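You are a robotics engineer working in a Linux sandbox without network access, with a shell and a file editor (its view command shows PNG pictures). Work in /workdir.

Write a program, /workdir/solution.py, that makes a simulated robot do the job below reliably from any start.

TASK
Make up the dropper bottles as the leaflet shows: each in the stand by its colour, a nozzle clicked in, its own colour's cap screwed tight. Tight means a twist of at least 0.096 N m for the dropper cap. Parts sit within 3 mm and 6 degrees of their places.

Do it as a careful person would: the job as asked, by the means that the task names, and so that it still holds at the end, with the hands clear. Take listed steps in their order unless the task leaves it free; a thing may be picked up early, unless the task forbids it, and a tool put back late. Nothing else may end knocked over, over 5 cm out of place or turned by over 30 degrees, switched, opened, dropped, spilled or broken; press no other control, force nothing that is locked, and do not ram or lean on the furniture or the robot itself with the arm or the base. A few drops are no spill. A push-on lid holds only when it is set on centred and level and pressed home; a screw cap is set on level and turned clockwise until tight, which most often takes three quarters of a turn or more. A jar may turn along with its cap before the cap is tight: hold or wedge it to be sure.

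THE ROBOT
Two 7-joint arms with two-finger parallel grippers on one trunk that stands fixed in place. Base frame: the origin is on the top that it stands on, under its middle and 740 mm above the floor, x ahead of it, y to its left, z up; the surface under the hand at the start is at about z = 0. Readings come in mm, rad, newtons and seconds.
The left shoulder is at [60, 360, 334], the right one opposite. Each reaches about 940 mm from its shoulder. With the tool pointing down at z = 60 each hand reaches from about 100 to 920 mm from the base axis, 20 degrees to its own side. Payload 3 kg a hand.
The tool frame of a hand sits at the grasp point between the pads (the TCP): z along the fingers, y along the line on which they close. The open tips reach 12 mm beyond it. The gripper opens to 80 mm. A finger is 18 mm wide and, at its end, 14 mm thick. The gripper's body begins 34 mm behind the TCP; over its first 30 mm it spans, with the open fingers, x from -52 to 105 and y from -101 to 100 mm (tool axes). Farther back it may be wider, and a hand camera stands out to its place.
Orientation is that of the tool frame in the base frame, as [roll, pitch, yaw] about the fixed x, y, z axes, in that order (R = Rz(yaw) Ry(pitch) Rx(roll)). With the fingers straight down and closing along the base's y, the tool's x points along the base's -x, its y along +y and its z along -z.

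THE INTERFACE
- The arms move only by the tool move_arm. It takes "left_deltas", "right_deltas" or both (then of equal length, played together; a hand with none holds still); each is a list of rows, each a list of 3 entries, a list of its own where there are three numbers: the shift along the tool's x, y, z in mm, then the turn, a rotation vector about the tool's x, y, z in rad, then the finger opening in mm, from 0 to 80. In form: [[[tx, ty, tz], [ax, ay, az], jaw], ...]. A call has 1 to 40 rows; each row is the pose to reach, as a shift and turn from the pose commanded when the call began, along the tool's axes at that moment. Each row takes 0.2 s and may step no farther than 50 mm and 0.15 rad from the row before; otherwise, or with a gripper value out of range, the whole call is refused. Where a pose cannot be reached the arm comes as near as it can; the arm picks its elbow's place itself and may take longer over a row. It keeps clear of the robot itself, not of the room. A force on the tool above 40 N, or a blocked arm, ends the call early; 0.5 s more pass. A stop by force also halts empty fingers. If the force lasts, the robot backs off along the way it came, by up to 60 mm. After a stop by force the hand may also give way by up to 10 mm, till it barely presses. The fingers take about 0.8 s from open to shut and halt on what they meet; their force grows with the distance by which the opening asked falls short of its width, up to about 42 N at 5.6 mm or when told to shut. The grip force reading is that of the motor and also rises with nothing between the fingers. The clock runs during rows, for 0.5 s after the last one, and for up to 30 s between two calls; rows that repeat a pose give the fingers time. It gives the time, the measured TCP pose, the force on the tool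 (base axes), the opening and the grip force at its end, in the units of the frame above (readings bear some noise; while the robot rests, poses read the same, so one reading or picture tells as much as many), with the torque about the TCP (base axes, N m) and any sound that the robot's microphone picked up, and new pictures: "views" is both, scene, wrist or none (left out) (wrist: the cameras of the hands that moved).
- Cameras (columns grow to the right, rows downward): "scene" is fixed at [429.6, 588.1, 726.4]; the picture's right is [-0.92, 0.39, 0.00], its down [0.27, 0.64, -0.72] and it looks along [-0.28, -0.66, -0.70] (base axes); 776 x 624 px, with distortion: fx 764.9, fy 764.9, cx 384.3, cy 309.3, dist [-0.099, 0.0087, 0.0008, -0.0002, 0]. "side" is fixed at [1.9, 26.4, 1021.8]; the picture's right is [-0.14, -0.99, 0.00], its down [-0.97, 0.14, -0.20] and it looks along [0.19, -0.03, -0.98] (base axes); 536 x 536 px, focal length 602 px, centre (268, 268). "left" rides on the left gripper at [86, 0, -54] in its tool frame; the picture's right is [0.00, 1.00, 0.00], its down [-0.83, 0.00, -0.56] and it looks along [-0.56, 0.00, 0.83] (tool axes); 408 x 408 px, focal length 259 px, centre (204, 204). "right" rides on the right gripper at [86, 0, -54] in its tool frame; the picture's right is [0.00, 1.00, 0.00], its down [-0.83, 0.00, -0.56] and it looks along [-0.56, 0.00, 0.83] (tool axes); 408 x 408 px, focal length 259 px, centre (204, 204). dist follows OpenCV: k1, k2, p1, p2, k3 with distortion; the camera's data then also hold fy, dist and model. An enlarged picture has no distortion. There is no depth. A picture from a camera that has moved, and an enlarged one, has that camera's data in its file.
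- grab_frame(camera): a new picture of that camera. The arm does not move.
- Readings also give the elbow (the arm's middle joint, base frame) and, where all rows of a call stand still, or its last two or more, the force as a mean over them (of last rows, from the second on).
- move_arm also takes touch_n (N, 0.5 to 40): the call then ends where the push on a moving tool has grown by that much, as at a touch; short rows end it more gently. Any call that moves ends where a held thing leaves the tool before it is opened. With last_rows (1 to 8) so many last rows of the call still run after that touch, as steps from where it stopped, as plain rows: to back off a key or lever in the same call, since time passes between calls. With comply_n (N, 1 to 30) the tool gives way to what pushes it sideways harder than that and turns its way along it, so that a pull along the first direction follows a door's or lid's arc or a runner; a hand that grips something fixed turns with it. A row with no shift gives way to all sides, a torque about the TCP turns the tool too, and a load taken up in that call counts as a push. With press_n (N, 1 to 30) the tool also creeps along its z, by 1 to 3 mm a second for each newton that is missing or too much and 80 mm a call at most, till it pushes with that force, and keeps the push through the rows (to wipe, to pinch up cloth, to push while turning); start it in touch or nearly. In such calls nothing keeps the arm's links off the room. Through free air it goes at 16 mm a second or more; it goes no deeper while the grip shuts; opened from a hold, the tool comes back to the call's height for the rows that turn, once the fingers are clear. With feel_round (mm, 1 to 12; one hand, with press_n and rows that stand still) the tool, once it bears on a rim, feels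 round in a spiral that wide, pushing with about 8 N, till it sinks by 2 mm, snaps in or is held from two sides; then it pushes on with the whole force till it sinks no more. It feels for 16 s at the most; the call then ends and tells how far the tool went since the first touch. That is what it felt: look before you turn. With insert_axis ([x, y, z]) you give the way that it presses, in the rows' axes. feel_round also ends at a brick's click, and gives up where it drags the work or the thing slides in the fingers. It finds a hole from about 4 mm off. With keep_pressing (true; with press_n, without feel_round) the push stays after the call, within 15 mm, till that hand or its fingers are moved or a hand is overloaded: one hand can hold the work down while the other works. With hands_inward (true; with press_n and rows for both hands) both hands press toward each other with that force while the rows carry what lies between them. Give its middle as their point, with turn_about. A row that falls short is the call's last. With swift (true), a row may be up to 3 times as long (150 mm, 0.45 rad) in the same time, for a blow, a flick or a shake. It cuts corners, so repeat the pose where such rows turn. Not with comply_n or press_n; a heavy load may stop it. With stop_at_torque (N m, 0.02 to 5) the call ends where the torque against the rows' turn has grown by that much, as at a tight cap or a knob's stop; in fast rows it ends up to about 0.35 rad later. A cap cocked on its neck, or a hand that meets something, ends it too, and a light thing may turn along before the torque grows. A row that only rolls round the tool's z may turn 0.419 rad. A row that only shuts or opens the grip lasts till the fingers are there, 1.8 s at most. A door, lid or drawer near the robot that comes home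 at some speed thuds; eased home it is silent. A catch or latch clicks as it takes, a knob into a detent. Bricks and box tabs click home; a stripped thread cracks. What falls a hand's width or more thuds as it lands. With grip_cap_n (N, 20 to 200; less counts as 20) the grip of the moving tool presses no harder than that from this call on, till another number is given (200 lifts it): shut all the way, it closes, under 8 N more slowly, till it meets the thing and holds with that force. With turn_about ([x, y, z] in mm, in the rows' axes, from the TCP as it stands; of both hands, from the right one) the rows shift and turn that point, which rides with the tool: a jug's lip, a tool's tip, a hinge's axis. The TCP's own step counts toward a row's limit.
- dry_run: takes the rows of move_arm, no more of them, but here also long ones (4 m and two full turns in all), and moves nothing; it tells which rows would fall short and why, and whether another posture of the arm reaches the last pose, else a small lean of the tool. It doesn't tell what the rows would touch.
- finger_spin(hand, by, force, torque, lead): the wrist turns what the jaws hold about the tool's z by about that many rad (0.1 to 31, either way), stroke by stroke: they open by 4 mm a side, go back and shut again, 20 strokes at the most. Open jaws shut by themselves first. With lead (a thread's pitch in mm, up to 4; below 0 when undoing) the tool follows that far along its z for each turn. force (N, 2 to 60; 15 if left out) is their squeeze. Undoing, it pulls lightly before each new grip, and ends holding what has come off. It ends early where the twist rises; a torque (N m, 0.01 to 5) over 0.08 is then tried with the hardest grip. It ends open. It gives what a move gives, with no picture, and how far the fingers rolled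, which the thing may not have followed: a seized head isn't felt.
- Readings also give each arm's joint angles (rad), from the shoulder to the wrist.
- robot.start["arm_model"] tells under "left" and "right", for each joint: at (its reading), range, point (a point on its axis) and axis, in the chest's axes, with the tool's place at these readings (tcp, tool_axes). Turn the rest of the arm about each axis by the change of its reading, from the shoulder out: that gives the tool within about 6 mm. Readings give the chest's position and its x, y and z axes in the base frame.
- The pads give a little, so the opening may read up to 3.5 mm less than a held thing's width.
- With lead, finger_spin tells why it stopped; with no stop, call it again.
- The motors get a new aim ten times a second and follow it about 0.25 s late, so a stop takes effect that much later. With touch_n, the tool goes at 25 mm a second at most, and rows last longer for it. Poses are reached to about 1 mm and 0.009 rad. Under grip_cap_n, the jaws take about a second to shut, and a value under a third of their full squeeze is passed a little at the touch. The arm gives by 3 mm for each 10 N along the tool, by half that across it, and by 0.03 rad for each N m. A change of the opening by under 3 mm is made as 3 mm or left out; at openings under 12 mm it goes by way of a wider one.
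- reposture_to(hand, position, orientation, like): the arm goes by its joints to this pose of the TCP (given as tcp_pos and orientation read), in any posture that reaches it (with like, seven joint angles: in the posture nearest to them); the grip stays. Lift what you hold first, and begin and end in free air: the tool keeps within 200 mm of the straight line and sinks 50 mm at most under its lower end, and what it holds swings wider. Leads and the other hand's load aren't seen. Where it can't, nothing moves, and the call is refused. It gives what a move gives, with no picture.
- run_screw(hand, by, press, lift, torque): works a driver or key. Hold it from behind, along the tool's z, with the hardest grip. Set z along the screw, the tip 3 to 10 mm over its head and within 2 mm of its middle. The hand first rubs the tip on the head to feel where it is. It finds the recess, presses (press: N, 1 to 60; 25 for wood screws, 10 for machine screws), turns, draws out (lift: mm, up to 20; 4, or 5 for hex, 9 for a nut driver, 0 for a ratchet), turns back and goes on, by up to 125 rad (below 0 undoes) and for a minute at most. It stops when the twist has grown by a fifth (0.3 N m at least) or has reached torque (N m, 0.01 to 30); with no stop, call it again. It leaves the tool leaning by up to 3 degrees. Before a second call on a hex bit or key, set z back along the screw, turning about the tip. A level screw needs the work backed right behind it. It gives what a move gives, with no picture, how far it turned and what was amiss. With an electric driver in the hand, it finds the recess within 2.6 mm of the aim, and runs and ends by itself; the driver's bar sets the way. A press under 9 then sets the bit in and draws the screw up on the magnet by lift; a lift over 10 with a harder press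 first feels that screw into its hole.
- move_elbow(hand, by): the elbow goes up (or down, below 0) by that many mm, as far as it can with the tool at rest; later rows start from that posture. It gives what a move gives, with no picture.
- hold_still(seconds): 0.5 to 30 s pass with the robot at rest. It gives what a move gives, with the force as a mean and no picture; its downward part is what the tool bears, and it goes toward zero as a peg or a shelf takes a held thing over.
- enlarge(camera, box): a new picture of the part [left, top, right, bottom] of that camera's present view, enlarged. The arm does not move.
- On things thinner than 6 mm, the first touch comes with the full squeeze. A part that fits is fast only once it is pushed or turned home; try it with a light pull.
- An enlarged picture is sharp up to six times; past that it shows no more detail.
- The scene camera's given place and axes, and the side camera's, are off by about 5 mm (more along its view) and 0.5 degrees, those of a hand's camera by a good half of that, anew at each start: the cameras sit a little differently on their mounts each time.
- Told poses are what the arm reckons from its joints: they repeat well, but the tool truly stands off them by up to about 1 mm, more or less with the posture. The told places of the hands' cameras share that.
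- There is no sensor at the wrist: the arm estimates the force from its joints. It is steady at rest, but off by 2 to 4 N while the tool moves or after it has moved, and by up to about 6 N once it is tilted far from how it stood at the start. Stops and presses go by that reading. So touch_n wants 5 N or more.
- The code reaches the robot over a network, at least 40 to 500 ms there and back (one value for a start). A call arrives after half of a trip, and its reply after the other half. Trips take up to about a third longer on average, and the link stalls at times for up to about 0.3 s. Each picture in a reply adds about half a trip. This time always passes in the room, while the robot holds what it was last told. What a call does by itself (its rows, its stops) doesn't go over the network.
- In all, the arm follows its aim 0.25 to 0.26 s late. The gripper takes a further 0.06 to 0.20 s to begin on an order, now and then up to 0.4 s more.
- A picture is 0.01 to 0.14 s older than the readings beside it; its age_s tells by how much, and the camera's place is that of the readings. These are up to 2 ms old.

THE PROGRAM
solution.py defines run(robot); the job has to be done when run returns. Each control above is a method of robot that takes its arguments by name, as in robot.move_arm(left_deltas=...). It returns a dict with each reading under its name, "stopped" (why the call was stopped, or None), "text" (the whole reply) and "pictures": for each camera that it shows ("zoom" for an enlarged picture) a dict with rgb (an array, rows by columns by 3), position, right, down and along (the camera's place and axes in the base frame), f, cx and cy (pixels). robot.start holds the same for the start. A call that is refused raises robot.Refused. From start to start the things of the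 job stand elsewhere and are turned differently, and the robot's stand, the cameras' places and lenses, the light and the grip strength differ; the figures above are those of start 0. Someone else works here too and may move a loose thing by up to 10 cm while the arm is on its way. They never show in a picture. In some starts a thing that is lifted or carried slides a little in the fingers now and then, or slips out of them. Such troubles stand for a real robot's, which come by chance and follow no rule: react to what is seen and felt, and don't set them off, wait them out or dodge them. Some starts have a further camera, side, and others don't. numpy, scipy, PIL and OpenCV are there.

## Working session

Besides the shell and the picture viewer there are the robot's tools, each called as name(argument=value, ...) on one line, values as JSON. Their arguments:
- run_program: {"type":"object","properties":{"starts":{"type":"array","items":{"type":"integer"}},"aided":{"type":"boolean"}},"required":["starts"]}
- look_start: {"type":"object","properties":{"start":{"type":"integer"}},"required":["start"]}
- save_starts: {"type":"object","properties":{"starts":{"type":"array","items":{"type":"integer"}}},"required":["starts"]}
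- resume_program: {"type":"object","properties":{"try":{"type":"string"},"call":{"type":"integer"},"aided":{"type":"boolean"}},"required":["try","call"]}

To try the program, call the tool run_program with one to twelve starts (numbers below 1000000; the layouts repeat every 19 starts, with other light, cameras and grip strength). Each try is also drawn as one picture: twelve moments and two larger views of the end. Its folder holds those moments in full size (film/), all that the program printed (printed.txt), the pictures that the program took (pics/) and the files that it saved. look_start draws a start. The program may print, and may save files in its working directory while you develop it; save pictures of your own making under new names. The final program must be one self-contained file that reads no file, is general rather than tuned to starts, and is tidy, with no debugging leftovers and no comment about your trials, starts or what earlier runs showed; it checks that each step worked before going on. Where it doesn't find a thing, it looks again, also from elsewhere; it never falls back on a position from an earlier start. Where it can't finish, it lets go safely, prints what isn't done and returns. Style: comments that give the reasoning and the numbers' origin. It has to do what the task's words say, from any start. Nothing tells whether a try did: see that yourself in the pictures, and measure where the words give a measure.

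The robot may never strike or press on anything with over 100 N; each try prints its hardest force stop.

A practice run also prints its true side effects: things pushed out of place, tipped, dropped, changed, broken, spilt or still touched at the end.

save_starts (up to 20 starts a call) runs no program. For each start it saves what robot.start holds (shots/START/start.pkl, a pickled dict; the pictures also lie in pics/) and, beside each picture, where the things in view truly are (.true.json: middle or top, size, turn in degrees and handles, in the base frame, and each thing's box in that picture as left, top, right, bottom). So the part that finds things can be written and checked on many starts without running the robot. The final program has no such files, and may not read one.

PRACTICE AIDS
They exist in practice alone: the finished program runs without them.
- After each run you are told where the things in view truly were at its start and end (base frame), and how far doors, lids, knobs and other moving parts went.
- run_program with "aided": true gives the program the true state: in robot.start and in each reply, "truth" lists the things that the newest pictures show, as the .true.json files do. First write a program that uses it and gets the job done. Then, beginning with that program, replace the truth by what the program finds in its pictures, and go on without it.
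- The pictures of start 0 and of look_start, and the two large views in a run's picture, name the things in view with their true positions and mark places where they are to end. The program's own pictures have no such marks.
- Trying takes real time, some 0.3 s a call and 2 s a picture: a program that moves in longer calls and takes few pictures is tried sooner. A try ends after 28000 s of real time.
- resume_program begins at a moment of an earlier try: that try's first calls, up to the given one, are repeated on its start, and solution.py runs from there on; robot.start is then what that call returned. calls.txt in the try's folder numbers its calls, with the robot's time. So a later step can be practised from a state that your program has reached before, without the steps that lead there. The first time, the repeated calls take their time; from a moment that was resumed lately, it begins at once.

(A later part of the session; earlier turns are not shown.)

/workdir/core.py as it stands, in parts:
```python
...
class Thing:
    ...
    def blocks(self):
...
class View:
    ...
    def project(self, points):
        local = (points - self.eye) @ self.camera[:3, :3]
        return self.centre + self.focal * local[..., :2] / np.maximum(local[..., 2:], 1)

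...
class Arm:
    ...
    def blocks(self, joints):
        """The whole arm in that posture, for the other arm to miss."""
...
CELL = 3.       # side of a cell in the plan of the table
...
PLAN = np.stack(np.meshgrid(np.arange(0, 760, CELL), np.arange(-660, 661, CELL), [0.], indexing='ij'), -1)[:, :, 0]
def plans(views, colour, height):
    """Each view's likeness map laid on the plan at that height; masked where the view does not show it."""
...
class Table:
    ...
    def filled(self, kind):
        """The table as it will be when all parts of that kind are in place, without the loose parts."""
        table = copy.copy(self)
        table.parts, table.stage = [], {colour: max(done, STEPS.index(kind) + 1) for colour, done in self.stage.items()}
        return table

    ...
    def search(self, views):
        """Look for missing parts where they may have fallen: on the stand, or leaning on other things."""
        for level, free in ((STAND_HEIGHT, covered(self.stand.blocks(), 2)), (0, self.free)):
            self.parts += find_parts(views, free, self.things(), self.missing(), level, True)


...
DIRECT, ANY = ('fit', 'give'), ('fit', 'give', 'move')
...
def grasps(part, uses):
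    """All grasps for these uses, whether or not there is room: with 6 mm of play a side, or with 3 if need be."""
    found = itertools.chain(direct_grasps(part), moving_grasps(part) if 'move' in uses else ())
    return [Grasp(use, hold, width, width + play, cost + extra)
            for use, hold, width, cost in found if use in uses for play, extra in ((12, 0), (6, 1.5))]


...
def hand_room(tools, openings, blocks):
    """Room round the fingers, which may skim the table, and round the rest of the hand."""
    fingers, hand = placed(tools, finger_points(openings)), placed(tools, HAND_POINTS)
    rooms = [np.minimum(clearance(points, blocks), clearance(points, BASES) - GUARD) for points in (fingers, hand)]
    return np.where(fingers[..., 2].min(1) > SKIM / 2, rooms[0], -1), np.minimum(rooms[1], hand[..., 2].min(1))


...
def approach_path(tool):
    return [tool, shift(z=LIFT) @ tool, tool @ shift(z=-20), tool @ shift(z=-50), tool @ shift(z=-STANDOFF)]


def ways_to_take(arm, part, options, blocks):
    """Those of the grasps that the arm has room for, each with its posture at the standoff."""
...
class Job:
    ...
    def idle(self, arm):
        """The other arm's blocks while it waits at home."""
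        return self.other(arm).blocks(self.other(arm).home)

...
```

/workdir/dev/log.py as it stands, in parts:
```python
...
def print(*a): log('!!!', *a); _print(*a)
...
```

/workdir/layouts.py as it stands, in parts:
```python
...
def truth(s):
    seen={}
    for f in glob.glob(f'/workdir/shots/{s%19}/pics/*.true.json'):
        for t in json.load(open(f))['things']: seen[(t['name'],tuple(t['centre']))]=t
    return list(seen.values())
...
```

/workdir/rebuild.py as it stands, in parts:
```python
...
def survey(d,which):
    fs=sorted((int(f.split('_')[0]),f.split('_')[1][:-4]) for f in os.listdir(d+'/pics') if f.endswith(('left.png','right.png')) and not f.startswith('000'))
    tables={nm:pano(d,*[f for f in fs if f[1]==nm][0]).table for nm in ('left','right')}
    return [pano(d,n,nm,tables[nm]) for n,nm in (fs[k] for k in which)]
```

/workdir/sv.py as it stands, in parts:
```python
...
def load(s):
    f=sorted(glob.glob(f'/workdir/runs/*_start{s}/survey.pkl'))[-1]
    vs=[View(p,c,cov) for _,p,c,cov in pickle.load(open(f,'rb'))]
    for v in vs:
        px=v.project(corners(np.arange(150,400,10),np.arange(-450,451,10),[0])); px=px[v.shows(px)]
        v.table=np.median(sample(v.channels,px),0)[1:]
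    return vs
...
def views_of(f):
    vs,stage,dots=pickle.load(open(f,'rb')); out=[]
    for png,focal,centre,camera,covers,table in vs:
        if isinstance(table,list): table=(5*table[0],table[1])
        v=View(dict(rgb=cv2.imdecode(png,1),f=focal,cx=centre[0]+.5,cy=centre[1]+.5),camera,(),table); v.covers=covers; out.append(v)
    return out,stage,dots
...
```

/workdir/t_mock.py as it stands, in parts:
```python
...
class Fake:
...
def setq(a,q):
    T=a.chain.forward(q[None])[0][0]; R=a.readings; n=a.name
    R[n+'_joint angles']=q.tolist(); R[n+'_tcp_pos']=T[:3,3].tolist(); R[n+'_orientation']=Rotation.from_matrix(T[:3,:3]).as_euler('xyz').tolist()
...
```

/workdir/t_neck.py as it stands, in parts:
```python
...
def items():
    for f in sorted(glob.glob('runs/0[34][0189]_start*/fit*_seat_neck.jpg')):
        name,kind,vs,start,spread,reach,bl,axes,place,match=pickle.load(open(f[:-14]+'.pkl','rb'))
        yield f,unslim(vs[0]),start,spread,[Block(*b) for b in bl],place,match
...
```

```bash
cd /workdir && cat > /tmp/b75.py <<'E'
from t_mock import *
T=pickle.load(open('/tmp/w75.pkl','rb')); q=[p for p in T.parts if p.kind=='nozzle'][0]
J=Job(Fake(37)); J.table=T
for a in J.arms: setq(a,a.home)
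G=[g for g in grasps(q,ANY)]
print(len(G))
B=T.blocks(q)
res=[]
paths=np.array([approach_path(q.place@g.hold) for g in G]); op=np.array([g.opening for g in G])
rooms=np.array([np.minimum(*(r-m for r,m in zip(hand_room(paths[:,k],op,B),(1.5,4)))) for k in range(5)]).T
order=np.argsort(-rooms.min(1))
for i in order[:30]:
    t=paths[i,0]
    print(rooms[i].round(),G[i].use,round(G[i].cost,1),'z',t[:3,2].round(2),'x',t[:3,0].round(2),[len(ways_to_take(a,q,[G[i]],B+J.idle(a))) for a in J.arms])
print((rooms.min(1)>0).sum())
E
PYTHONPATH=.:$PYTHONPATH timeout 500 python /tmp/b75.py
```

```text
6490
[-4. -4. -4. -4. -4.] move 6.1 z [ 0.06 -0.29 -0.96] x [-0.2   0.93 -0.3 ] [0, 0]
[-4. -4. -4. -4. -4.] move 6.3 z [ 0.06 -0.29 -0.96] x [-0.2   0.93 -0.3 ] [0, 0]
[-4. -4. -4. -4. -4.] move 5.2 z [ 0.06 -0.29 -0.96] x [-0.2   0.93 -0.3 ] [0, 0]
[-4. -4. -4. -4. -4.] move 6.7 z [ 0.06 -0.29 -0.96] x [-0.2   0.93 -0.3 ] [0, 0]
[-4. -4. -4. -4. -4.] move 4.4 z [-0.04  0.19 -0.98] x [-0.2   0.96  0.2 ] [0, 0]
[-4. -4. -4. -4. -4.] move 5.9 z [-0.04  0.19 -0.98] x [-0.2   0.96  0.2 ] [0, 0]
[-4. -4. -4. -4. -4.] move 4.6 z [-0.04  0.19 -0.98] x [-0.2   0.96  0.2 ] [0, 0]
[-4. -4. -4. -4. -4.] move 6.1 z [-0.04  0.19 -0.98] x [-0.2   0.96  0.2 ] [0, 0]
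[-4. -4. -4. -4. -4.] move 5.1 z [-0.04  0.19 -0.98] x [-0.2   0.96  0.2 ] [0, 0]
[-4. -4. -4. -4. -4.] move 6.6 z [-0.04  0.19 -0.98] x [-0.2   0.96  0.2 ] [0, 0]
[-4. -4. -4. -4. -4.] move 4.6 z [ 0.06 -0.29 -0.96] x [-0.2   0.93 -0.3 ] [0, 0]
[-4. -4. -4. -4. -4.] move 4.8 z [ 0.06 -0.29 -0.96] x [-0.2   0.93 -0.3 ] [0, 0]
[-4. -4. -4. -4. -4.] move 4.6 z [ 0.04 -0.19 -0.98] x [-0.2   0.96 -0.2 ] [0, 0]
[-4. -4. -4. -4. -4.] move 6.1 z [ 0.04 -0.19 -0.98] x [-0.2   0.96 -0.2 ] [0, 0]
[-4. -4. -4. -4. -4.] move 5.0 z [ 0.04 -0.19 -0.98] x [-0.2   0.96 -0.2 ] [0, 0]
[-4. -4. -4. -4. -4.] move 6.5 z [ 0.04 -0.19 -0.98] x [-0.2   0.96 -0.2 ] [0, 0]
[-4. -4. -4. -4. -4.] move 4.4 z [-0.04  0.19 -0.98] x [-0.2   0.96  0.2 ] [0, 0]
[-4. -4. -4. -4. -4.] move 5.9 z [-0.04  0.19 -0.98] x [-0.2   0.96  0.2 ] [0, 0]
[-4. -4. -4. -4. -4.] move 3.8 z [-0.04  0.19 -0.98] x [-0.2   0.96  0.2 ] [0, 0]
[-4. -4. -4. -4. -4.] move 5.3 z [-0.04  0.19 -0.98] x [-0.2   0.96  0.2 ] [0, 0]
[-4. -4. -4. -4. -4.] move 3.6 z [ 0.07 -0.07 -1.  ] x [ 0.67 -0.74  0.1 ] [0, 0]
[-4. -4. -4. -4. -3.] move 4.0 z [-0.06  0.29 -0.96] x [-0.2   0.93  0.3 ] [0, 0]
[-4. -4. -4. -4. -4.] move 4.3 z [ 0.09 -0.43 -0.9 ] x [-0.19  0.88 -0.43] [0, 0]
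[-4. -4. -4. -4. -4.] move 5.8 z [ 0.09 -0.43 -0.9 ] x [-0.19  0.88 -0.43] [0, 0]
[-4. -4. -4. -4. -4.] move 4.9 z [ 0.09 -0.43 -0.9 ] x [-0.19  0.88 -0.43] [0, 0]
[-4. -4. -4. -4. -4.] move 6.4 z [ 0.09 -0.43 -0.9 ] x [-0.19  0.88 -0.43] [0, 0]
[-4. -4. -4. -4. -4.] move 5.1 z [ 0.09 -0.43 -0.9 ] x [-0.19  0.88 -0.43] [0, 0]
[-4. -4. -4. -4. -4.] move 6.6 z [ 0.09 -0.43 -0.9 ] x [-0.19  0.88 -0.43] [0, 0]
[-4. -4. -4. -4. -4.] move 5.5 z [ 0.09 -0.43 -0.9 ] x [-0.19  0.88 -0.43] [0, 0]
[-4. -4. -4. -4. -4.] move 7.0 z [ 0.09 -0.43 -0.9 ] x [-0.19  0.88 -0.43] [0, 0]
0
```

View /tmp/plan75.png

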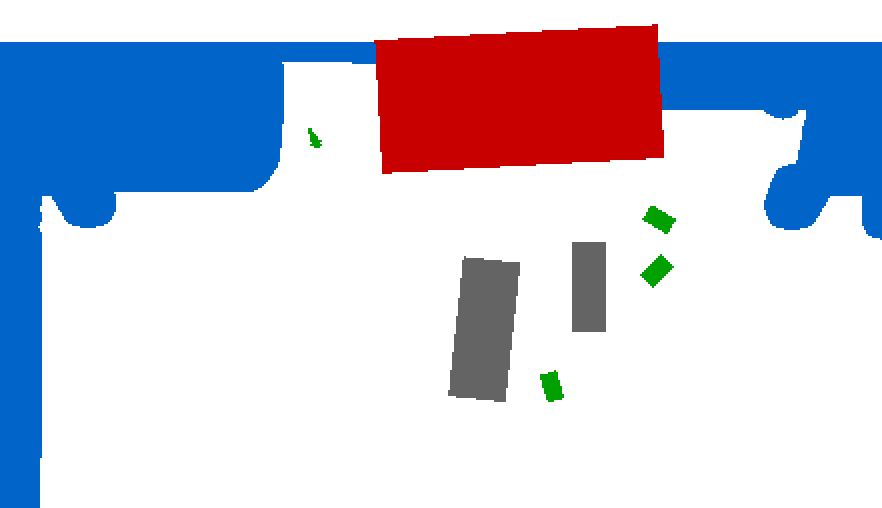

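```bash
cd /workdir && ls shots | head -30 | tr '\n' ' '; python - <<'E'
import json,glob
for n in (0,1,2,3,18):
    for f in glob.glob(f'shots/{n}/pics/*scene.true.json')+glob.glob(f'shots/{n}/pics/*side.true.json'):
        j=json.load(open(f))
        L=j if isinstance(j,list) else j.get('things',j)
        for t in L:
            nm=t.get('name','')
            if not any(k in nm for k in ('bottle','cap','nozzle')): print(n,f[-15:],{k:v for k,v in t.items() if k!='box'})
        break
E
```

```text
0 1 10 11 12 13 14 15 16 17 18 2 3 4 48 5 6 7 8 9 0 scene.true.json {'name': 'dropper leaflet', 'centre': [503.0, 30.0, 133.0], 'size': [420.0, 193.0, 265.0], 'yaw': -89.0, 'tilt': 0, 'foot_top_z': [0.0, 265.0]}
0 scene.true.json {'name': 'paint pot', 'centre': [530.0, -470.0, 44.0], 'size': [68.0, 68.0, 88.0], 'yaw': -93.0, 'tilt': 0, 'foot_top_z': [0.0, 88.0]}
0 scene.true.json {'name': 'paint pot', 'centre': [480.0, -560.0, 44.0], 'size': [68.0, 68.0, 88.0], 'yaw': -66.0, 'tilt': 0, 'foot_top_z': [0.0, 88.0]}
0 scene.true.json {'name': 'box lid', 'centre': [495.0, 460.0, 147.0], 'size': [320.0, 220.0, 24.0], 'yaw': -90.0, 'tilt': 0, 'foot_top_z': [136.0, 159.0]}
0 scene.true.json {'name': 'storage box', 'centre': [495.0, 460.0, 76.0], 'size': [311.0, 211.0, 152.0], 'yaw': -90.0, 'tilt': 0, 'foot_top_z': [0.0, 152.0]}
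1 scene.true.json {'name': 'dropper leaflet', 'centre': [587.0, -85.0, 133.0], 'size': [420.0, 193.0, 265.0], 'yaw': -85.0, 'tilt': 0, 'foot_top_z': [0.0, 265.0]}
1 scene.true.json {'name': 'box lid', 'centre': [595.0, 460.0, 147.0], 'size': [320.0, 220.0, 24.0], 'yaw': -90.0, 'tilt': 0, 'foot_top_z': [136.0, 159.0]}
1 scene.true.json {'name': 'paint pot', 'centre': [630.0, -470.0, 44.0], 'size': [68.0, 68.0, 88.0], 'yaw': -93.0, 'tilt': 0, 'foot_top_z': [0.0, 88.0]}
1 scene.true.json {'name': 'paint pot', 'centre': [580.0, -560.0, 44.0], 'size': [68.0, 68.0, 88.0], 'yaw': -66.0, 'tilt': 0, 'foot_top_z': [0.0, 88.0]}
1 scene.true.json {'name': 'storage box', 'centre': [595.0, 460.0, 76.0], 'size': [311.0, 211.0, 152.0], 'yaw': -90.0, 'tilt': 0, 'foot_top_z': [0.0, 152.0]}
2 scene.true.json {'name': 'dropper leaflet', 'centre': [599.0, 19.0, 133.0], 'size': [420.0, 193.0, 265.0], 'yaw': -86.0, 'tilt': 0, 'foot_top_z': [0.0, 265.0]}
2 scene.true.json {'name': 'box lid', 'centre': [595.0, 460.0, 147.0], 'size': [320.0, 220.0, 24.0], 'yaw': -90.0, 'tilt': 0, 'foot_top_z': [136.0, 159.0]}
2 scene.true.json {'name': 'paint pot', 'centre': [630.0, -470.0, 44.0], 'size': [68.0, 68.0, 88.0], 'yaw': -93.0, 'tilt': 0, 'foot_top_z': [0.0, 88.0]}
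2 scene.true.json {'name': 'storage box', 'centre': [595.0, 460.0, 76.0], 'size': [311.0, 211.0, 152.0], 'yaw': -90.0, 'tilt': 0, 'foot_top_z': [0.0, 152.0]}
2 scene.true.json {'name': 'paint pot', 'centre': [580.0, -560.0, 44.0], 'size': [68.0, 68.0, 88.0], 'yaw': -66.0, 'tilt': 0, 'foot_top_z': [0.0, 88.0]}
3 scene.true.json {'name': 'dropper leaflet', 'centre': [549.0, -19.0, 133.0], 'size': [420.0, 193.0, 265.0], 'yaw': -89.0, 'tilt': 0, 'foot_top_z': [0.0, 265.0]}
3 scene.true.json {'name': 'paint pot', 'centre': [630.0, -470.0, 44.0], 'size': [68.0, 68.0, 88.0], 'yaw': -93.0, 'tilt': 0, 'foot_top_z': [0.0, 88.0]}
3 scene.true.json {'name': 'box lid', 'centre': [595.0, 460.0, 147.0], 'size': [320.0, 220.0, 24.0], 'yaw': -90.0, 'tilt': 0, 'foot_top_z': [136.0, 159.0]}
3 scene.true.json {'name': 'paint pot', 'centre': [580.0, -560.0, 44.0], 'size': [68.0, 68.0, 88.0], 'yaw': -66.0, 'tilt': 0, 'foot_top_z': [0.0, 88.0]}
3 scene.true.json {'name': 'storage box', 'centre': [595.0, 460.0, 76.0], 'size': [311.0, 211.0, 152.0], 'yaw': -90.0, 'tilt': 0, 'foot_top_z': [0.0, 152.0]}
18 scene.true.json {'name': 'paint pot', 'centre': [630.0, -520.0, 44.0], 'size': [68.0, 68.0, 88.0], 'yaw': -93.0, 'tilt': 0, 'foot_top_z': [0.0, 88.0]}
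18 scene.true.json {'name': 'dropper leaflet', 'centre': [606.0, -122.0, 133.0], 'size': [420.0, 193.0, 265.0], 'yaw': -87.0, 'tilt': 0, 'foot_top_z': [0.0, 265.0]}
18 scene.true.json {'name': 'box lid', 'centre': [595.0, 410.0, 147.0], 'size': [320.0, 220.0, 24.0], 'yaw': -90.0, 'tilt': 0, 'foot_top_z': [136.0, 159.0]}
18 scene.true.json {'name': 'paint pot', 'centre': [580.0, -610.0, 44.0], 'size': [68.0, 68.0, 88.0], 'yaw': -66.0, 'tilt': 0, 'foot_top_z': [0.0, 88.0]}
18 scene.true.json {'name': 'storage box', 'centre': [595.0, 410.0, 76.0], 'size': [311.0, 211.0, 152.0], 'yaw': -90.0, 'tilt': 0, 'foot_top_z': [0.0, 152.0]}
```

```bash
cd /workdir && sed -n 1,125p src/p4_arm.py; grep -n "class Block" -A32 src/p1_geom.py; grep -n "def clearance" -A16 src/p*.py
```

```text
# ---------------------------------------------------------------- the arms

TIP = 12.                 # the fingertips reach this far beyond the TCP
FINGER_HALF = 9.          # half a finger's width
PALM = -34.               # where the gripper's body begins


def finger_points(openings):
    """For each opening, the fingers' surface in the tool frame: 14 mm thick at the tip, about 26 mm at the root."""
    finger = np.vstack([corners(np.linspace(-FINGER_HALF, FINGER_HALF, 4),
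                                np.linspace(0, np.interp(z, (PALM, -6, TIP), (26, 15.5, 14)), 3), [z])
                        for z in (TIP, 7, 1, -6, -14, -24)])
    finger = finger + np.reshape(openings, (-1, 1, 1)) / 2 * Y
    return np.concatenate([finger, finger * (1, -1, 1)], 1)


# The rest of the hand, by its least and greatest corners in the tool frame; together they have the told spans.
HAND_BOXES = np.array([((-32, -101, -100), (32, 101, PALM)),    # body
                       ((-52, -45, -72), (-32, 45, -39)),       # the block on its back
                       ((50, -22, -88), (106, 22, -44))])       # camera
HAND_POINTS = np.vstack([corners(*[np.linspace(low[k], high[k], int((high[k] - low[k]) / 16) + 2) for k in (0, 1)],
                                 (low[2], high[2])) for low, high in HAND_BOXES])
WRIST_BALLS = np.array([(0, 0, -135, 60), (0, 0, -175, 62), (0, 0, -225, 60)], float)    # x, y, z, radius
FOREARM_BALLS = ((0., 85), (0.25, 80), (0.5, 70), (0.75, 70), (1., 85))    # share of the way to the elbow, radius
BASES = [post(shift(60, y), 80, 0, 330) for y in (-360, 360)]              # the columns under the shoulders


class Chain:
    """An arm's kinematics, for many postures at once."""

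    def __init__(self, model, chest):
        self.zero = np.array(model['at'])
        self.low, self.high = np.array(model['range']).T
        self.points = carry(chest, model['point'])
        self.axes = np.array([unit(chest[:3, :3] @ axis) for axis in model['axis']])
        self.tool = chest @ aimed(model['tcp'], model['tool_axes'][2], model['tool_axes'][0])
        self.sense = np.sign(self.axes[6] @ self.tool[:3, 2])       # the two arms' last joints turn opposite ways

    def roll_left(self, joints):
        """How far the last joint lets the tool roll back, and on (clockwise, seen along the fingers)."""
        return (joints[..., 6] - self.low[6], self.high[6] - joints[..., 6])[::int(self.sense)]

    def forward(self, joints):
        """Tool poses, and a point and the direction of each joint's axis."""
        place = np.tile(np.eye(4), (len(joints), 1, 1))
        points, axes = [], []
        for point, axis, angles in zip(self.points, self.axes, (joints - self.zero).T):
            points.append(place[:, :3, :3] @ point + place[:, :3, 3])
            axes.append(place[:, :3, :3] @ axis)
            cross = np.cross(np.eye(3), axis)
            place[:, :3, :3] @= (np.eye(3) + np.sin(angles)[:, None, None] * cross
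                                 + (1 - np.cos(angles))[:, None, None] * (cross @ cross))
            place[:, :3, 3] = points[-1] - place[:, :3, :3] @ point
        return place @ self.tool, np.stack(points, 1), np.stack(axes, 1)

    def solve(self, goals, seeds=None):
        """Postures for the goals by damped least squares, and which of them truly get there.

        Without seeds the search starts elbow up and facing the goal, and the last joint is wrapped into its range.
        """
        goals = np.asarray(goals)
        if seeds is None:
            wrist = goals[:, :2, 3] - 200 * goals[:, :2, 2] - self.points[0, :2]
            joints = np.tile([0, 0, 0, 2.2, 0, 1., 0], (len(goals), 1))
            joints[:, 0] = np.arctan2(wrist[:, 1], wrist[:, 0]) * np.sign(self.axes[0, 2])
        else:
            joints = np.broadcast_to(seeds, (len(goals), 7)).copy()
        low, high = self.low + 0.06, self.high - 0.06
        middle = (low + high) / 2
        for count in range(36 if seeds is None else 16):
            tools, points, axes = self.forward(joints)
            errors = np.c_[(goals[:, :3, 3] - tools[:, :3, 3]) / 300,
                           rotation_of(goals[:, :3, :3] @ tools[:, :3, :3].transpose(0, 2, 1))]
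            slopes = np.concatenate([np.cross(axes, tools[:, None, :3, 3] - points) / 300, axes], 2)
            loose = seeds is None and count < 12
            # The spare freedom keeps the elbow up and the joints off their stops.
            drift = 0.3 * (np.clip(joints, low + 0.3, high - 0.3) - joints)
            drift[:, 2] -= 0.15 * joints[:, 2]
            drift[:, 6] *= not loose
            wanted = errors - np.einsum('nji,nj->ni', slopes, drift)
            gram = slopes.transpose(0, 2, 1) @ slopes + 1e-4 * np.eye(6)
            step = drift + (slopes @ np.linalg.solve(gram, wanted[..., None]))[..., 0]
            joints = joints + step / np.maximum(np.abs(step).max(1, keepdims=True) / 0.5, 1)
            if loose:
                joints[:, 6] = (joints[:, 6] - middle[6] + np.pi) % (2 * np.pi) + middle[6] - np.pi
            joints[:, :7 - loose] = np.clip(joints, low, high)[:, :7 - loose]
        return joints, np.linalg.norm(errors, axis=1) < 0.006

    def balls(self, joints):
        """Centres and radii of the balls that wrap wrist and forearm."""
        tools, points, _ = self.forward(joints)
        wrist = WRIST_BALLS[:, :3] @ tools[:, :3, :3].transpose(0, 2, 1) + tools[:, None, :3, 3]
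        shares, radii = np.array(FOREARM_BALLS).T
        forearm = points[:, 5, None] + shares[:, None] * (points[:, 3] - points[:, 5])[:, None]
        return np.concatenate([wrist, forearm], 1), np.r_[WRIST_BALLS[:, 3], radii]


def clearance(points, blocks, radii=0., enough=40.):
    """For each set of points, the least distance to the blocks (enough at most)."""
    room = np.full(len(points), enough)
    middles = (points.min(1) + points.max(1)) / 2
    extents = np.linalg.norm(points.max(1) - middles, axis=1) + np.max(radii)
    for block in blocks:
        near = block.distance(middles) < extents + room
        if near.any():
            room[near] = np.minimum(room[near], (block.distance(points[near]) - radii).min(1))
    return room


def placed(tools, points):
    tools = np.asarray(tools)
    return points @ tools[:, :3, :3].transpose(0, 2, 1) + tools[:, None, :3, 3]


def finger_blocks(tool, opening):
    """Each finger as its end, and its thicker root."""
    return [Block(tool @ shift(0, side * (opening / 2 + half), z), (FINGER_HALF, half, length))
            for side in (-1, 1) for half, z, length in ((7.5, 3, 9), (13, -20, 14))]


def hand_blocks(tool, opening):
    return finger_blocks(tool, opening) + [Block(tool @ shift(*(low + high) / 2), (high - low) / 2)
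                                           for low, high in HAND_BOXES] + [post(tool, 50, -270, -100)]


83:class Block:
84-    """A box that the hands must miss; round its upright edges fully and it is a cylinder."""
85-
86-    def __init__(self, place, half, rounding=0.):
87-        self.place, self.half, self.rounding = place, np.array(half, float), rounding
88-
89-    def distance(self, points):
90-        out = np.abs((points - self.place[:3, 3]) @ self.place[:3, :3]) - self.half
91-        x, y = out[..., 0] + self.rounding, out[..., 1] + self.rounding
92-        side = np.hypot(np.maximum(x, 0), np.maximum(y, 0)) + np.minimum(np.maximum(x, y), 0) - self.rounding
93-        end = out[..., 2]
94-        return np.hypot(np.maximum(side, 0), np.maximum(end, 0)) + np.minimum(np.maximum(side, end), 0)
95-
96-
97-def post(place, radius, low, high):
98-    return Block(place @ shift(z=(low + high) / 2), (radius, radius, (high - low) / 2), radius)
src/p4_arm.py:98:def clearance(points, blocks, radii=0., enough=40.):
src/p4_arm.py-99-    """For each set of points, the least distance to the blocks (enough at most)."""
src/p4_arm.py-100-    room = np.full(len(points), enough)
src/p4_arm.py-101-    middles = (points.min(1) + points.max(1)) / 2
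src/p4_arm.py-102-    extents = np.linalg.norm(points.max(1) - middles, axis=1) + np.max(radii)
src/p4_arm.py-103-    for block in blocks:
src/p4_arm.py-104-        near = block.distance(middles) < extents + room
src/p4_arm.py-105-        if near.any():
src/p4_arm.py-106-            room[near] = np.minimum(room[near], (block.distance(points[near]) - radii).min(1))
src/p4_arm.py-107-    return room
src/p4_arm.py-108-
src/p4_arm.py-109-
src/p4_arm.py-110-def placed(tools, points):
src/p4_arm.py-111-    tools = np.asarray(tools)
src/p4_arm.py-112-    return points @ tools[:, :3, :3].transpose(0, 2, 1) + tools[:, None, :3, 3]
src/p4_arm.py-113-
src/p4_arm.py-114-
```

```bash
cd /workdir && cat > /tmp/c75.py <<'E'
from rebuild import *
V=survey('runs/057_start75',[8,9,10,11])
pickle.dump(V,open('/tmp/v75.pkl','wb'))
ims=[]
for v in V[:2]:
    im=np.ascontiguousarray(v.rgb[...,::-1]).astype(np.uint8).copy()
    for z,inset,col in ((0,0,(0,0,255)),(0,15,(0,255,255)),(0,30,(0,255,0)),(136,0,(255,255,255))):
        P=np.array([(595+a*(110-inset),410+b*(160-inset),z) for a,b in ((-1,-1),(1,-1),(1,1),(-1,1))],float)
        cv2.polylines(im,[v.project(P).round().astype(np.int32)],True,col,1)
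    ims.append(im)
a=ims[0][800:1224,250:1000]; b=ims[1][750:1174,820:1224]
cv2.imwrite('/tmp/o75.png',cv2.resize(np.hstack([a,b]),None,fx=1.4,fy=1.4))
E
PYTHONPATH=.:$PYTHONPATH timeout 500 python /tmp/c75.py; cat /tmp/mc.py
```

```text
from t_mock import *
import core
def hand_room(tools, openings, blocks):
    fingers, hand = placed(tools, finger_points(openings)), placed(tools, HAND_POINTS)
    return (np.where(fingers[..., 2].min(1) > SKIM / 2, np.minimum(clearance(fingers, blocks),clearance(fingers,BASES)-18), -1),
            np.min([clearance(hand, blocks), clearance(hand, BASES) - 18, hand[..., 2].min(1)], 0))
core.hand_room=hand_room
rng=np.random.default_rng(int(sys.argv[1])); out=[]
for n in map(int,sys.argv[2:]):
    T=pickle.load(open(f'v/world{n}.pkl','rb')); J=Job(Fake(n)); J.table=T
    cells=(T.clutter.distances==0)&(PLAN[...,0]<T.leaflet.place[0,3]+180)
    T.clutter.distances=CELL*cv2.distanceTransform((~cells).astype(np.uint8),cv2.DIST_L2,5)
    for a in J.arms: setq(a,a.home)
    parts=list(T.parts); bare=copy.copy(T); bare.parts=[]
    for p in parts:
        for k in range(14):
            spot=p.middle+rng.uniform(40,100)*heading(rng.uniform(0,7)); az=rng.uniform(0,7)
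            q=p.at(resting(p.kind,spot,0,az,{'bottle':np.pi/2,'cap':0,'nozzle':NOZZLE_RISE}[p.kind]))
            if clearance(q.points[None],T.blocks(p)+BASES)[0]<3: continue
            t=bare if p.kind=='bottle' else bare.filled('bottle')
            ok=bool(J.ways(q,DIRECT,t)) or bool(J.ways(q,ANY,t)) or bool(J.ways(q,ANY,bare))
            out.append((n,p.kind,q.place,ok))
            if not ok: print(n,p,p.middle[:2].round(),'->',q.middle[:2].round(),'leaflet',T.leaflet.place[:2,3].round(),flush=True)
print('total',len(out),'bad',sum(not o[3] for o in out)); pickle.dump(out,open(f'/tmp/moved{sys.argv[1]}.pkl','wb'))
```

View /tmp/o75.png

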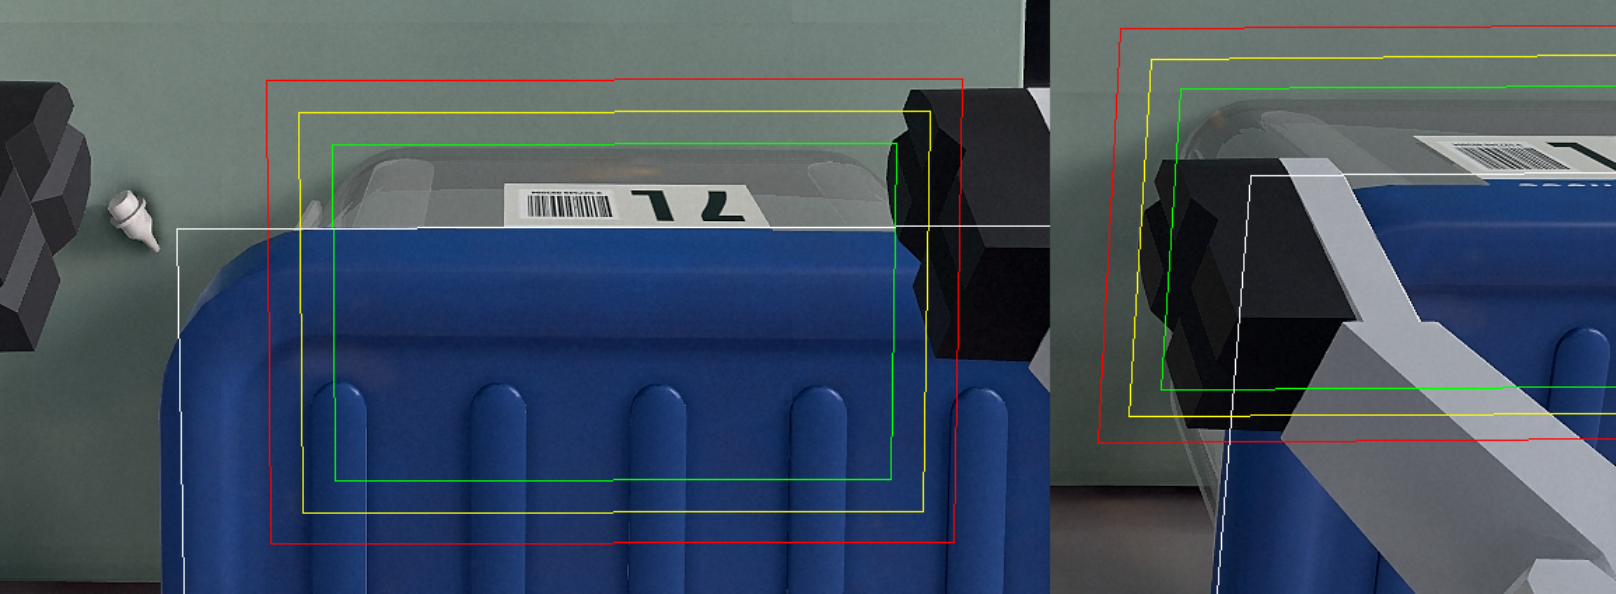

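```bash
cd /workdir && awk 'NR>=600 && NR<=632' runs/057_start75/calls.txt | cut -c1-220; sed -n 131,300p src/p4_arm.py
```

```text
600 962.2 s move_arm
601 963.6 s hold_still
602 964.1 s grab_frame
603 964.8 s enlarge
604 965.4 s enlarge
605 966.0 s enlarge
606 966.7 s enlarge
607 967.3 s enlarge
608 967.9 s enlarge
609 968.6 s enlarge
610 969.2 s enlarge
611 969.9 s enlarge
612 972.4 s reposture_to
613 973.5 s move_arm
614 974.9 s hold_still
615 975.3 s grab_frame
616 976.0 s enlarge
617 976.6 s enlarge
618 977.2 s enlarge
619 977.8 s enlarge
620 978.4 s enlarge
621 979.0 s enlarge
622 979.7 s enlarge
623 980.3 s enlarge
624 980.9 s enlarge
625 983.6 s reposture_to
626 1001.7 s reposture_to
627 1002.8 s move_arm
628 1004.2 s hold_still
629 1004.6 s grab_frame
630 1005.3 s enlarge
631 1005.9 s enlarge
632 1006.6 s enlarge
class Arm:
    """One arm with its gripper and camera. Both arms share the dict of the latest readings."""

    def __init__(self, robot, name, readings):
        self.robot, self.name, self.readings = robot, name, readings
        self.side = 1 if name == 'left' else -1
        axes = readings['chest axes']
        self.chain = Chain(readings['arm_model'][name], aimed(readings['chest position'], axes[2], axes[0]))
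        self.base = BASES[self.side > 0]
        self.home = self.chain.solve([pointing_down(320, self.side * 400, 610, 0.3)])[0][0]     # the other passes under
        self.mount, self.table = MOUNT, None    # the camera's seat, and the table's colour in its pictures
        self.jaw = 80.                          # the opening asked
        self.load = None                        # the part that it holds, and the tool's pose in that part's frame
        self.exit = None                        # while it is among things: the pose to which it can go straight back
        self.trail = []                         # the legs that it has gone since it left home
        self.still = False
        self.sounds = ''

    @property
    def tool(self):
        place = shift(*self.readings[self.name + '_tcp_pos'])
        place[:3, :3] = Rotation.from_euler('xyz', self.readings[self.name + '_orientation']).as_matrix()
        return place

    @property
    def joints(self):
        return np.array(self.readings[self.name + '_joint angles'])

    @property
    def opening(self):
        return self.readings[self.name + '_grip_width']

    @property
    def force(self):
        return np.array(self.readings[self.name + '_contact_force'])

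    @property
    def held(self):
        part, hold = self.load
        return part.at(self.tool @ inverse(hold))

    def blocks(self, joints):
        """The whole arm in that posture, for the other arm to miss."""
        tools, points, axes = self.chain.forward(joints[None])
        shoulder, elbow, wrist = points[0, [1, 3, 5]]
        links = [post(aimed(start, end - start), 70, -60, np.linalg.norm(end - start) + 60)
                 for start, end in ((shoulder, elbow), (elbow, wrist))]
        links.append(post(aimed(shoulder, axes[0, 1]), 62, -130, 130))
        return [self.base] + links + hand_blocks(tools[0], self.opening)

    def call(self, control, **arguments):
        width = self.opening
        try:
            reply = getattr(self.robot, control)(**arguments)
        except self.robot.Refused as refusal:
            raise Changed(f'the {self.name} arm refuses: {refusal}') from None
        self.readings.update(reply)
        self.still = control == 'hold_still'
        self.sounds += ''.join(line for line in reply['text'].split('\n') if line.startswith('heard'))
        if self.load and (self.opening < 3 or 'left the tool' in (reply['stopped'] or '')):
            # A part falls faster than the fingers close. They catch it again only if it has landed, so it is let go.
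            part, self.load = self.load[0], None
            self.grip(width + 10)
            self.exit = self.tool @ shift(z=-50)
            raise Trouble(f'the {part} slipped out of the {self.name} hand')
        return reply

    def rest(self):
        if not self.still:
            self.call('hold_still', seconds=0.5)

    def step(self, steps, **options):
        """One row for each step from the pose last commanded, which under a force is not the pose reached."""
        rows = [[step[:3, 3].tolist(), rotation_of(step).tolist(), float(self.jaw)] for step in steps]
        return self.call('move_arm', **{self.name + '_deltas': rows}, **options)

    def play(self, poses, **options):
        return self.step(inverse(self.tool) @ np.asarray(poses), **options)

    def line(self, goal, stride):
        """Poses from here to the goal, stride mm a row and turns in proportion (a row may be 50 mm, 0.15 rad)."""
        distance, angle = apart(self.tool, goal)
        count = int(max(distance / stride, angle / min(0.13, stride / 150))) + 1
        return [between(self.tool, goal, (k + 1) / count) for k in range(count)]

    def follow(self, poses, **options):
        """Go through the poses. Trouble if the arm is stopped or falls short."""
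        for start in range(0, len(poses), 20):
            reply = self.play(poses[start:start + 20], **options)
            if reply['stopped']:
                raise Stopped(f'the {self.name} arm was stopped: {reply["stopped"]}')
        distance, angle = apart(self.tool, poses[-1])
        if distance > 12 or angle > 0.08:
            raise Changed(f'the {self.name} arm fell short by {distance:.0f} mm and {angle:.2f} rad')

    def move(self, goal, stride=30., **options):
        self.follow(self.line(goal, stride), **options)

    def settle(self, goal, **options):
        """Go to the goal and take out what the joints' friction leaves, by halves since they move in jerks."""
        self.move(goal, 20, **options)
        for _ in range(4):
            self.rest()
            distance, angle = apart(self.tool, goal)
            if distance < 0.55 and angle < 0.008:
                return
            self.move(between(self.tool, goal, 0.5 if distance < 2 else 1))
        distance, angle = apart(self.tool, goal)
        if distance > 1.5 or angle > 0.03:
            raise Trouble(f'the {self.name} arm cannot get to its place')

    def roll(self, angle):
        """Roll about the tool's z, for which a row may turn 0.419 rad."""
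        count = int(abs(angle) / 0.35) + 1
        if self.step([turn(Z * angle * (k + 1) / count) for k in range(count)])['stopped']:
            raise Stopped(f'the {self.name} hand was stopped as it rolled')

    def withdraw(self):
        if self.exit is not None:
            goal, self.exit = self.exit, None
            self.move(goal, 15)

    def grip(self, opening, force=200):
        self.jaw = opening
        self.step([shift()], grip_cap_n=force)
        self.rest()

    def repose(self, joints):
        """Go by the joints to the last of these postures; in halves, if the robot will not do it in one.

        Near the other arm it may refuse even a short way. Then rows do it, in which it moves its elbow aside.
        """
        tools = self.chain.forward(joints)[0]
        try:
            reply = self.call('reposture_to', hand=self.name, like=joints[-1].tolist(),
                              position=tools[-1, :3, 3].tolist(),
                              orientation=Rotation.from_matrix(tools[-1, :3, :3]).as_euler('xyz').tolist())
        except Changed:
            if len(joints) < 12:
                self.follow(self.line(tools[0], 30) + list(tools[1:]))
            else:
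                for half in np.array_split(joints, 2):
                    self.repose(half)
            return
        if reply['stopped']:
            raise Stopped(f'the {self.name} arm was stopped: {reply["stopped"]}')

    def fingers(self):
        """The two fingers as convex pieces in the base frame, a little enlarged."""
        inner = self.opening / 2
        pieces = [np.r_[corners((-9.3, 9.3), (inner - 1, inner + 14.5), (-6, 10.5)),
                        corners((-7, 7), (inner - 1, inner + 14), [11.7])],
                  np.r_[corners((-9.3, 9.3), (inner + 7, inner + 15.5), [-5]),
                        corners((-11, 11), (inner + 1, inner + 27), [PALM])]]
        return [carry(self.tool, piece * (1, side, 1)) for piece in pieces for side in (-1, 1)]

    def picture(self, point=None, radius=None):
        """The whole picture or an enlarged one round that point (68 px of it at least: six times)."""
        self.rest()
        if point is None:
            return self.robot.grab_frame(camera=self.name)['pictures'][self.name]
        whole = self.readings['whole'][self.name]
        local = carry(inverse(self.tool @ self.mount), point)
        size, scale = np.array(whole['rgb'].shape[1::-1]), whole['f'] / max(local[2], 1)
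        half = int(np.clip(radius * scale, 34, size.min() // 2))
        u, v = np.clip(np.round([whole['cx'], whole['cy']] + local[:2] * scale), half, size - half).astype(int).tolist()
        return self.robot.enlarge(camera=self.name, box=[u - half, v - half, u + half, v + half])['pictures']['zoom']

    def look(self, point=None, radius=None):
        picture = self.picture(point, radius)
```

```bash
cd /workdir && awk '$2>575 && $2<665' runs/057_start75/calls.txt | cut -c1-200 | tr '\n' ';'; python - <<'E'
import json,glob
for k in range(400,462):
    for f in glob.glob(f'/workdir/runs/057_start75/pics/{k}_*.json'):
        j=json.load(open(f)); print(k,f.split('_')[-1][:-5],[round(x) for x in j['position']],[round(x,2) for x in j['along']],j.get('t'))
E
```

```text
353 575.2 s move_arm;354 576.7 s hold_still;355 577.8 s move_arm;356 579.2 s hold_still;357 580.4 s move_arm;358 581.9 s hold_still;359 583.0 s move_arm;360 584.5 s hold_still;361 585.6 s move_arm;362 587.0 s hold_still;363 588.1 s move_arm;364 589.5 s hold_still;365 590.7 s move_arm;366 592.0 s move_arm;367 593.5 s hold_still;368 595.0 s move_arm;369 596.4 s hold_still;370 596.9 s enlarge;371 602.1 s reposture_to;372 605.2 s reposture_to;373 606.8 s move_arm;374 608.2 s hold_still;375 609.4 s move_arm;376 610.8 s hold_still;377 611.3 s enlarge;378 614.6 s move_arm;379 616.0 s hold_still;380 616.4 s enlarge;381 618.8 s move_arm;382 620.3 s hold_still;383 620.7 s enlarge;384 622.2 s move_arm;385 623.6 s hold_still;386 624.9 s move_arm;387 626.3 s hold_still;388 628.2 s move_arm;389 629.6 s hold_still;390 631.2 s move_arm;391 632.5 s hold_still;392 634.4 s reposture_to;393 636.8 s reposture_to;394 638.4 s move_arm;395 639.8 s hold_still;396 641.5 s move_arm;397 644.8 s reposture_to;398 646.8 s reposture_to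;399 648.5 s move_arm;400 650.0 s hold_still;401 650.4 s grab_frame;402 651.0 s enlarge;403 651.6 s enlarge;404 652.3 s enlarge;405 652.8 s enlarge;406 653.4 s enlarge;407 654.0 s enlarge;408 654.7 s enlarge;409 655.3 s enlarge;410 655.9 s enlarge;411 658.3 s reposture_to;412 659.4 s move_arm;413 660.8 s hold_still;414 661.2 s grab_frame;415 661.9 s enlarge;416 662.5 s enlarge;417 663.2 s enlarge;418 663.8 s enlarge;419 664.3 s enlarge;417 zoom [253, 18, 186] [-0.34, -0.45, -0.83] None
424 zoom [355, 137, 160] [0.55, 0.12, -0.83] None
427 zoom [355, 137, 114] [0.55, 0.12, -0.83] None
430 zoom [355, 137, 86] [0.55, 0.11, -0.82] None
449 left [305, 359, 491] [0.05, 0.0, -1.0] None
450 zoom [305, 359, 491] [0.05, 0.0, -1.0] None
451 zoom [305, 359, 491] [0.05, 0.0, -1.0] None
452 zoom [305, 359, 491] [0.05, 0.0, -1.0] None
453 zoom [305, 359, 491] [0.05, 0.0, -1.0] None
454 zoom [305, 359, 491] [0.05, 0.0, -1.0] None
455 zoom [305, 359, 491] [0.05, 0.0, -1.0] None
456 zoom [305, 359, 491] [0.05, 0.0, -1.0] None
457 zoom [305, 359, 491] [0.05, 0.0, -1.0] None
458 zoom [305, 359, 491] [0.05, 0.0, -1.0] None
```

```bash
cd /workdir && cat > /tmp/e75.py <<'E'
from t_mock import *
views=pickle.load(open('/tmp/v75.pkl','rb')); T=pickle.load(open('/tmp/w75.pkl','rb'))
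lid = plans(views, 'blue', 150).min(0)
unseen = np.ma.getmaskarray(lid) & (PLAN[..., 0] > 400)
anyc=(plans(views, 'any', 0).min(0).filled(1) > 0.4)
img=np.full(PLAN.shape[:2]+(3,),255,np.uint8)
img[...,0]-=(120*anyc).astype(np.uint8); img[...,1]-=(120*unseen).astype(np.uint8); img[...,2]-=(160*(lid.filled(0)>0.2)).astype(np.uint8)
s=4; img=cv2.resize(img,None,fx=s,fy=s,interpolation=cv2.INTER_NEAREST)
P=np.array([((410+b*160+660)/CELL*s+s/2,(595+a*110)/CELL*s+s/2) for a,b in ((-1,-1),(1,-1),(1,1),(-1,1))])
cv2.polylines(img,[P.round().astype(np.int32)],True,(0,0,255),1)
cv2.imwrite('/tmp/plan75.png',img[::-1,::-1][:550,:900])
E
PYTHONPATH=.:$PYTHONPATH timeout 500 python /tmp/e75.py; ls runs/*/views.pkl v/*.pkl 2>/dev/null | head -50 | tr '\n' ' '; cat sv.py | head -40
```

```text
v/guard_rows.pkl v/t22.pkl v/t26.pkl v/table14.pkl v/table37.pkl v/world0.pkl v/world1.pkl v/world10.pkl v/world11.pkl v/world12.pkl v/world13.pkl v/world14.pkl v/world15.pkl v/world16.pkl v/world17.pkl v/world19.pkl v/world2.pkl v/world22.pkl v/world23.pkl v/world24.pkl v/world26.pkl v/world27.pkl v/world29.pkl v/world3.pkl v/world30.pkl v/world33.pkl v/world34.pkl v/world35.pkl v/world37.pkl v/world4.pkl v/world5.pkl v/world6.pkl v/world7.pkl v/world8.pkl v/world9.pkl import pickle,glob,numpy as np,cv2,time
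from core import *
from layouts import truth
np.set_printoptions(precision=2,suppress=True,linewidth=170)
def load(s):
    f=sorted(glob.glob(f'/workdir/runs/*_start{s}/survey.pkl'))[-1]
    vs=[View(p,c,cov) for _,p,c,cov in pickle.load(open(f,'rb'))]
    for v in vs:
        px=v.project(corners(np.arange(150,400,10),np.arange(-450,451,10),[0])); px=px[v.shows(px)]
        v.table=np.median(sample(v.channels,px),0)[1:]
    return vs
def tr(s,name): return [t for t in truth(s) if name in t['name']]
def views_of(f):
    vs,stage,dots=pickle.load(open(f,'rb')); out=[]
    for png,focal,centre,camera,covers,table in vs:
        if isinstance(table,list): table=(5*table[0],table[1])
        v=View(dict(rgb=cv2.imdecode(png,1),f=focal,cx=centre[0]+.5,cy=centre[1]+.5),camera,(),table); v.covers=covers; out.append(v)
    return out,stage,dots
def crops(vs,p,r,f=lambda v:v.rgb[...,::-1],size=200):
    ims=[]
    for v in vs:
        c=v.project(np.array(p,float)); h=r*v.scale(np.array(p,float)); M=np.array([[size/2/h,0,0],[0,size/2/h,0]]); M[:,2]=size/2-c*size/2/h
        im=f(v)
        if im.ndim==2: im=cv2.merge([(np.clip(im,0,1)*255).astype(np.uint8)]*3)
        ims.append(cv2.warpAffine(np.ascontiguousarray(im),M,(size,size)))
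    return np.hstack(ims)

def unslim(s):
    png,focal,centre,camera,covers,table=s
    if isinstance(table,list): table=(5*table[0],table[1])
    v=View(dict(rgb=cv2.imdecode(png,1),f=focal,cx=centre[0]+.5,cy=centre[1]+.5),camera,(),table); v.covers=covers; return v
```

View /tmp/plan75.png

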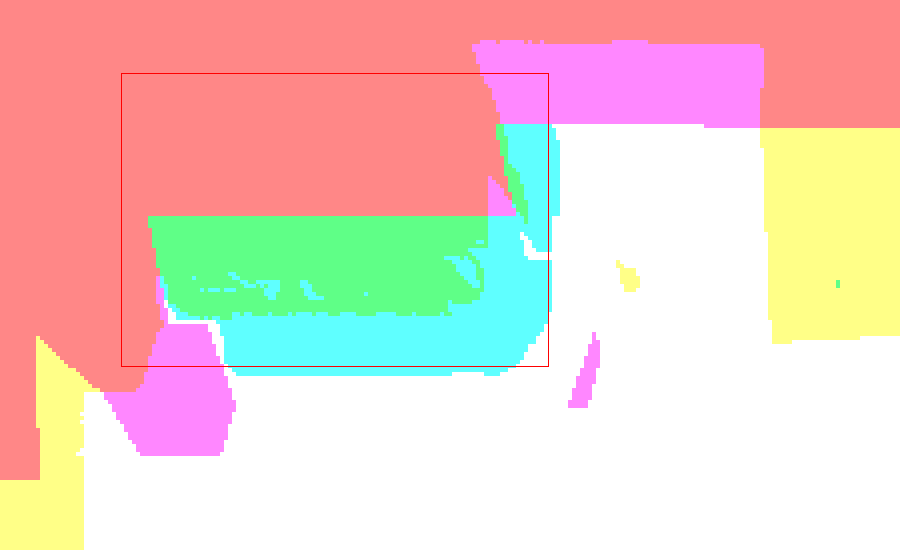

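```bash
cd /workdir && ls runs/05[0-9]*/*.pkl | sed 's/.*\///' | sort | uniq -c | head; cat > /tmp/f75.py <<'E'
from t_mock import *
import re
for f in sorted(glob.glob('runs/0[45][0-9]*/survey0*.pkl')+glob.glob('runs/0[45][0-9]*/survey.pkl')+glob.glob('runs/0[45][0-9]*/survey1.pkl'))[-34:]:
    n=int(re.search(r'start(\d+)',f)[1])
    try: views,_,_=views_of(f)
    except Exception as e: print(f,e); continue
    c=[t for t in truth(n%19) if t['name']=='box lid']
    if not c: print(n,'no box'); continue
    cx,cy,_=c[0]['centre']
    lid = plans(views, 'blue', 150).min(0)
    m=cv2.dilate((lid.filled(0) > 0.2).astype(np.uint8), np.ones((5, 5))); box=np.zeros_like(m)
    for patch in cv2.findContours(m, cv2.RETR_EXTERNAL, cv2.CHAIN_APPROX_SIMPLE)[0]:
        if cv2.contourArea(cv2.convexHull(patch)) > (80 / CELL) ** 2: cv2.fillConvexPoly(box, cv2.convexHull(patch), 1)
    s=np.sign(cy); side=[]; front=[]
    for dx in (-70,-30,10,50):
        row=box[int(round((cx+dx)/CELL))]; ys=PLAN[0,row>0,1]
        side.append(round(abs(cy)-160-np.abs(ys).min()) if len(ys) else None)
    for dy in (-120,-60,0):
        col=box[:,int(round((cy+s*dy+660)/CELL))]; xs=PLAN[col>0,0,0]
        front.append(round(cx-110-xs.min()) if len(xs) else None)
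    print(f[5:17],cx,cy,'side',side,'front',front)
E
PYTHONPATH=.:$PYTHONPATH timeout 550 python /tmp/f75.py
```

```text
      8 fit001.pkl
      8 fit002.pkl
      8 fit003.pkl
      8 fit004.pkl
      8 fit005.pkl
      8 fit006.pkl
      8 fit007.pkl
      8 fit008.pkl
      8 fit009.pkl
      8 fit010.pkl
041_start38/ 495.0 460.0 side [6, 6, 6, 6] front [7, 7, 7]
041_start43/ 595.0 560.0 side [7, 7, 4, None] front [11, 11, None]
041_start49/ 595.0 410.0 side [7, 10, 10, 10] front [11, 11, 11]
041_start52/ 595.0 410.0 side [4, 7, 10, 10] front [11, 11, 11]
041_start54/ 545.0 560.0 side [4, 4, 4, 4] front [9, 9, -150]
041_start55/ 595.0 460.0 side [6, 6, None, None] front [11, 11, 11]
042_start39/ 595.0 460.0 side [6, 6, None, None] front [11, 11, 11]
042_start40/ 595.0 460.0 side [6, 6, None, None] front [11, 11, 11]
042_start44/ 595.0 460.0 side [6, 6, -69, None] front [11, 11, 11]
042_start46/ 595.0 560.0 side [4, 4, 4, None] front [11, 2, None]
042_start47/ 595.0 460.0 side [6, 6, None, None] front [11, 11, 11]
042_start50/ 595.0 560.0 side [4, 4, None, None] front [11, 8, None]
045_start48/ 595.0 460.0 side [6, 6, 6, None] front [14, 14, 14]
046_start42/ 545.0 510.0 side [5, 5, 5, 5] front [9, 9, -27]
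046_start44/ 595.0 460.0 side [6, 6, None, None] front [11, 14, 14]
046_start48/ 595.0 460.0 side [6, 6, 6, None] front [11, 14, 14]
047_start40/ 595.0 460.0 side [3, 6, None, None] front [11, 11, 11]
047_start44/ 595.0 460.0 side [6, 6, None, None] front [11, 14, 14]
055_start61/ 545.0 510.0 side [5, 5, 5, 5] front [9, 9, 0]
055_start64/ 595.0 460.0 side [6, 6, -9, None] front [11, 11, 11]
055_start70/ 595.0 460.0 side [6, 6, None, None] front [11, 11, 11]
055_start71/ 595.0 410.0 side [7, 10, 10, 10] front [11, 11, 11]
055_start72/ 595.0 660.0 side [None, None, None, None] front [None, None, None]
055_start76/ 495.0 460.0 side [6, 6, 6, 6] front [7, 7, 7]
056_start40/ 595.0 460.0 side [6, 6, None, None] front [11, 11, 11]
056_start44/ 595.0 460.0 side [6, 6, None, None] front [11, 14, 14]
```

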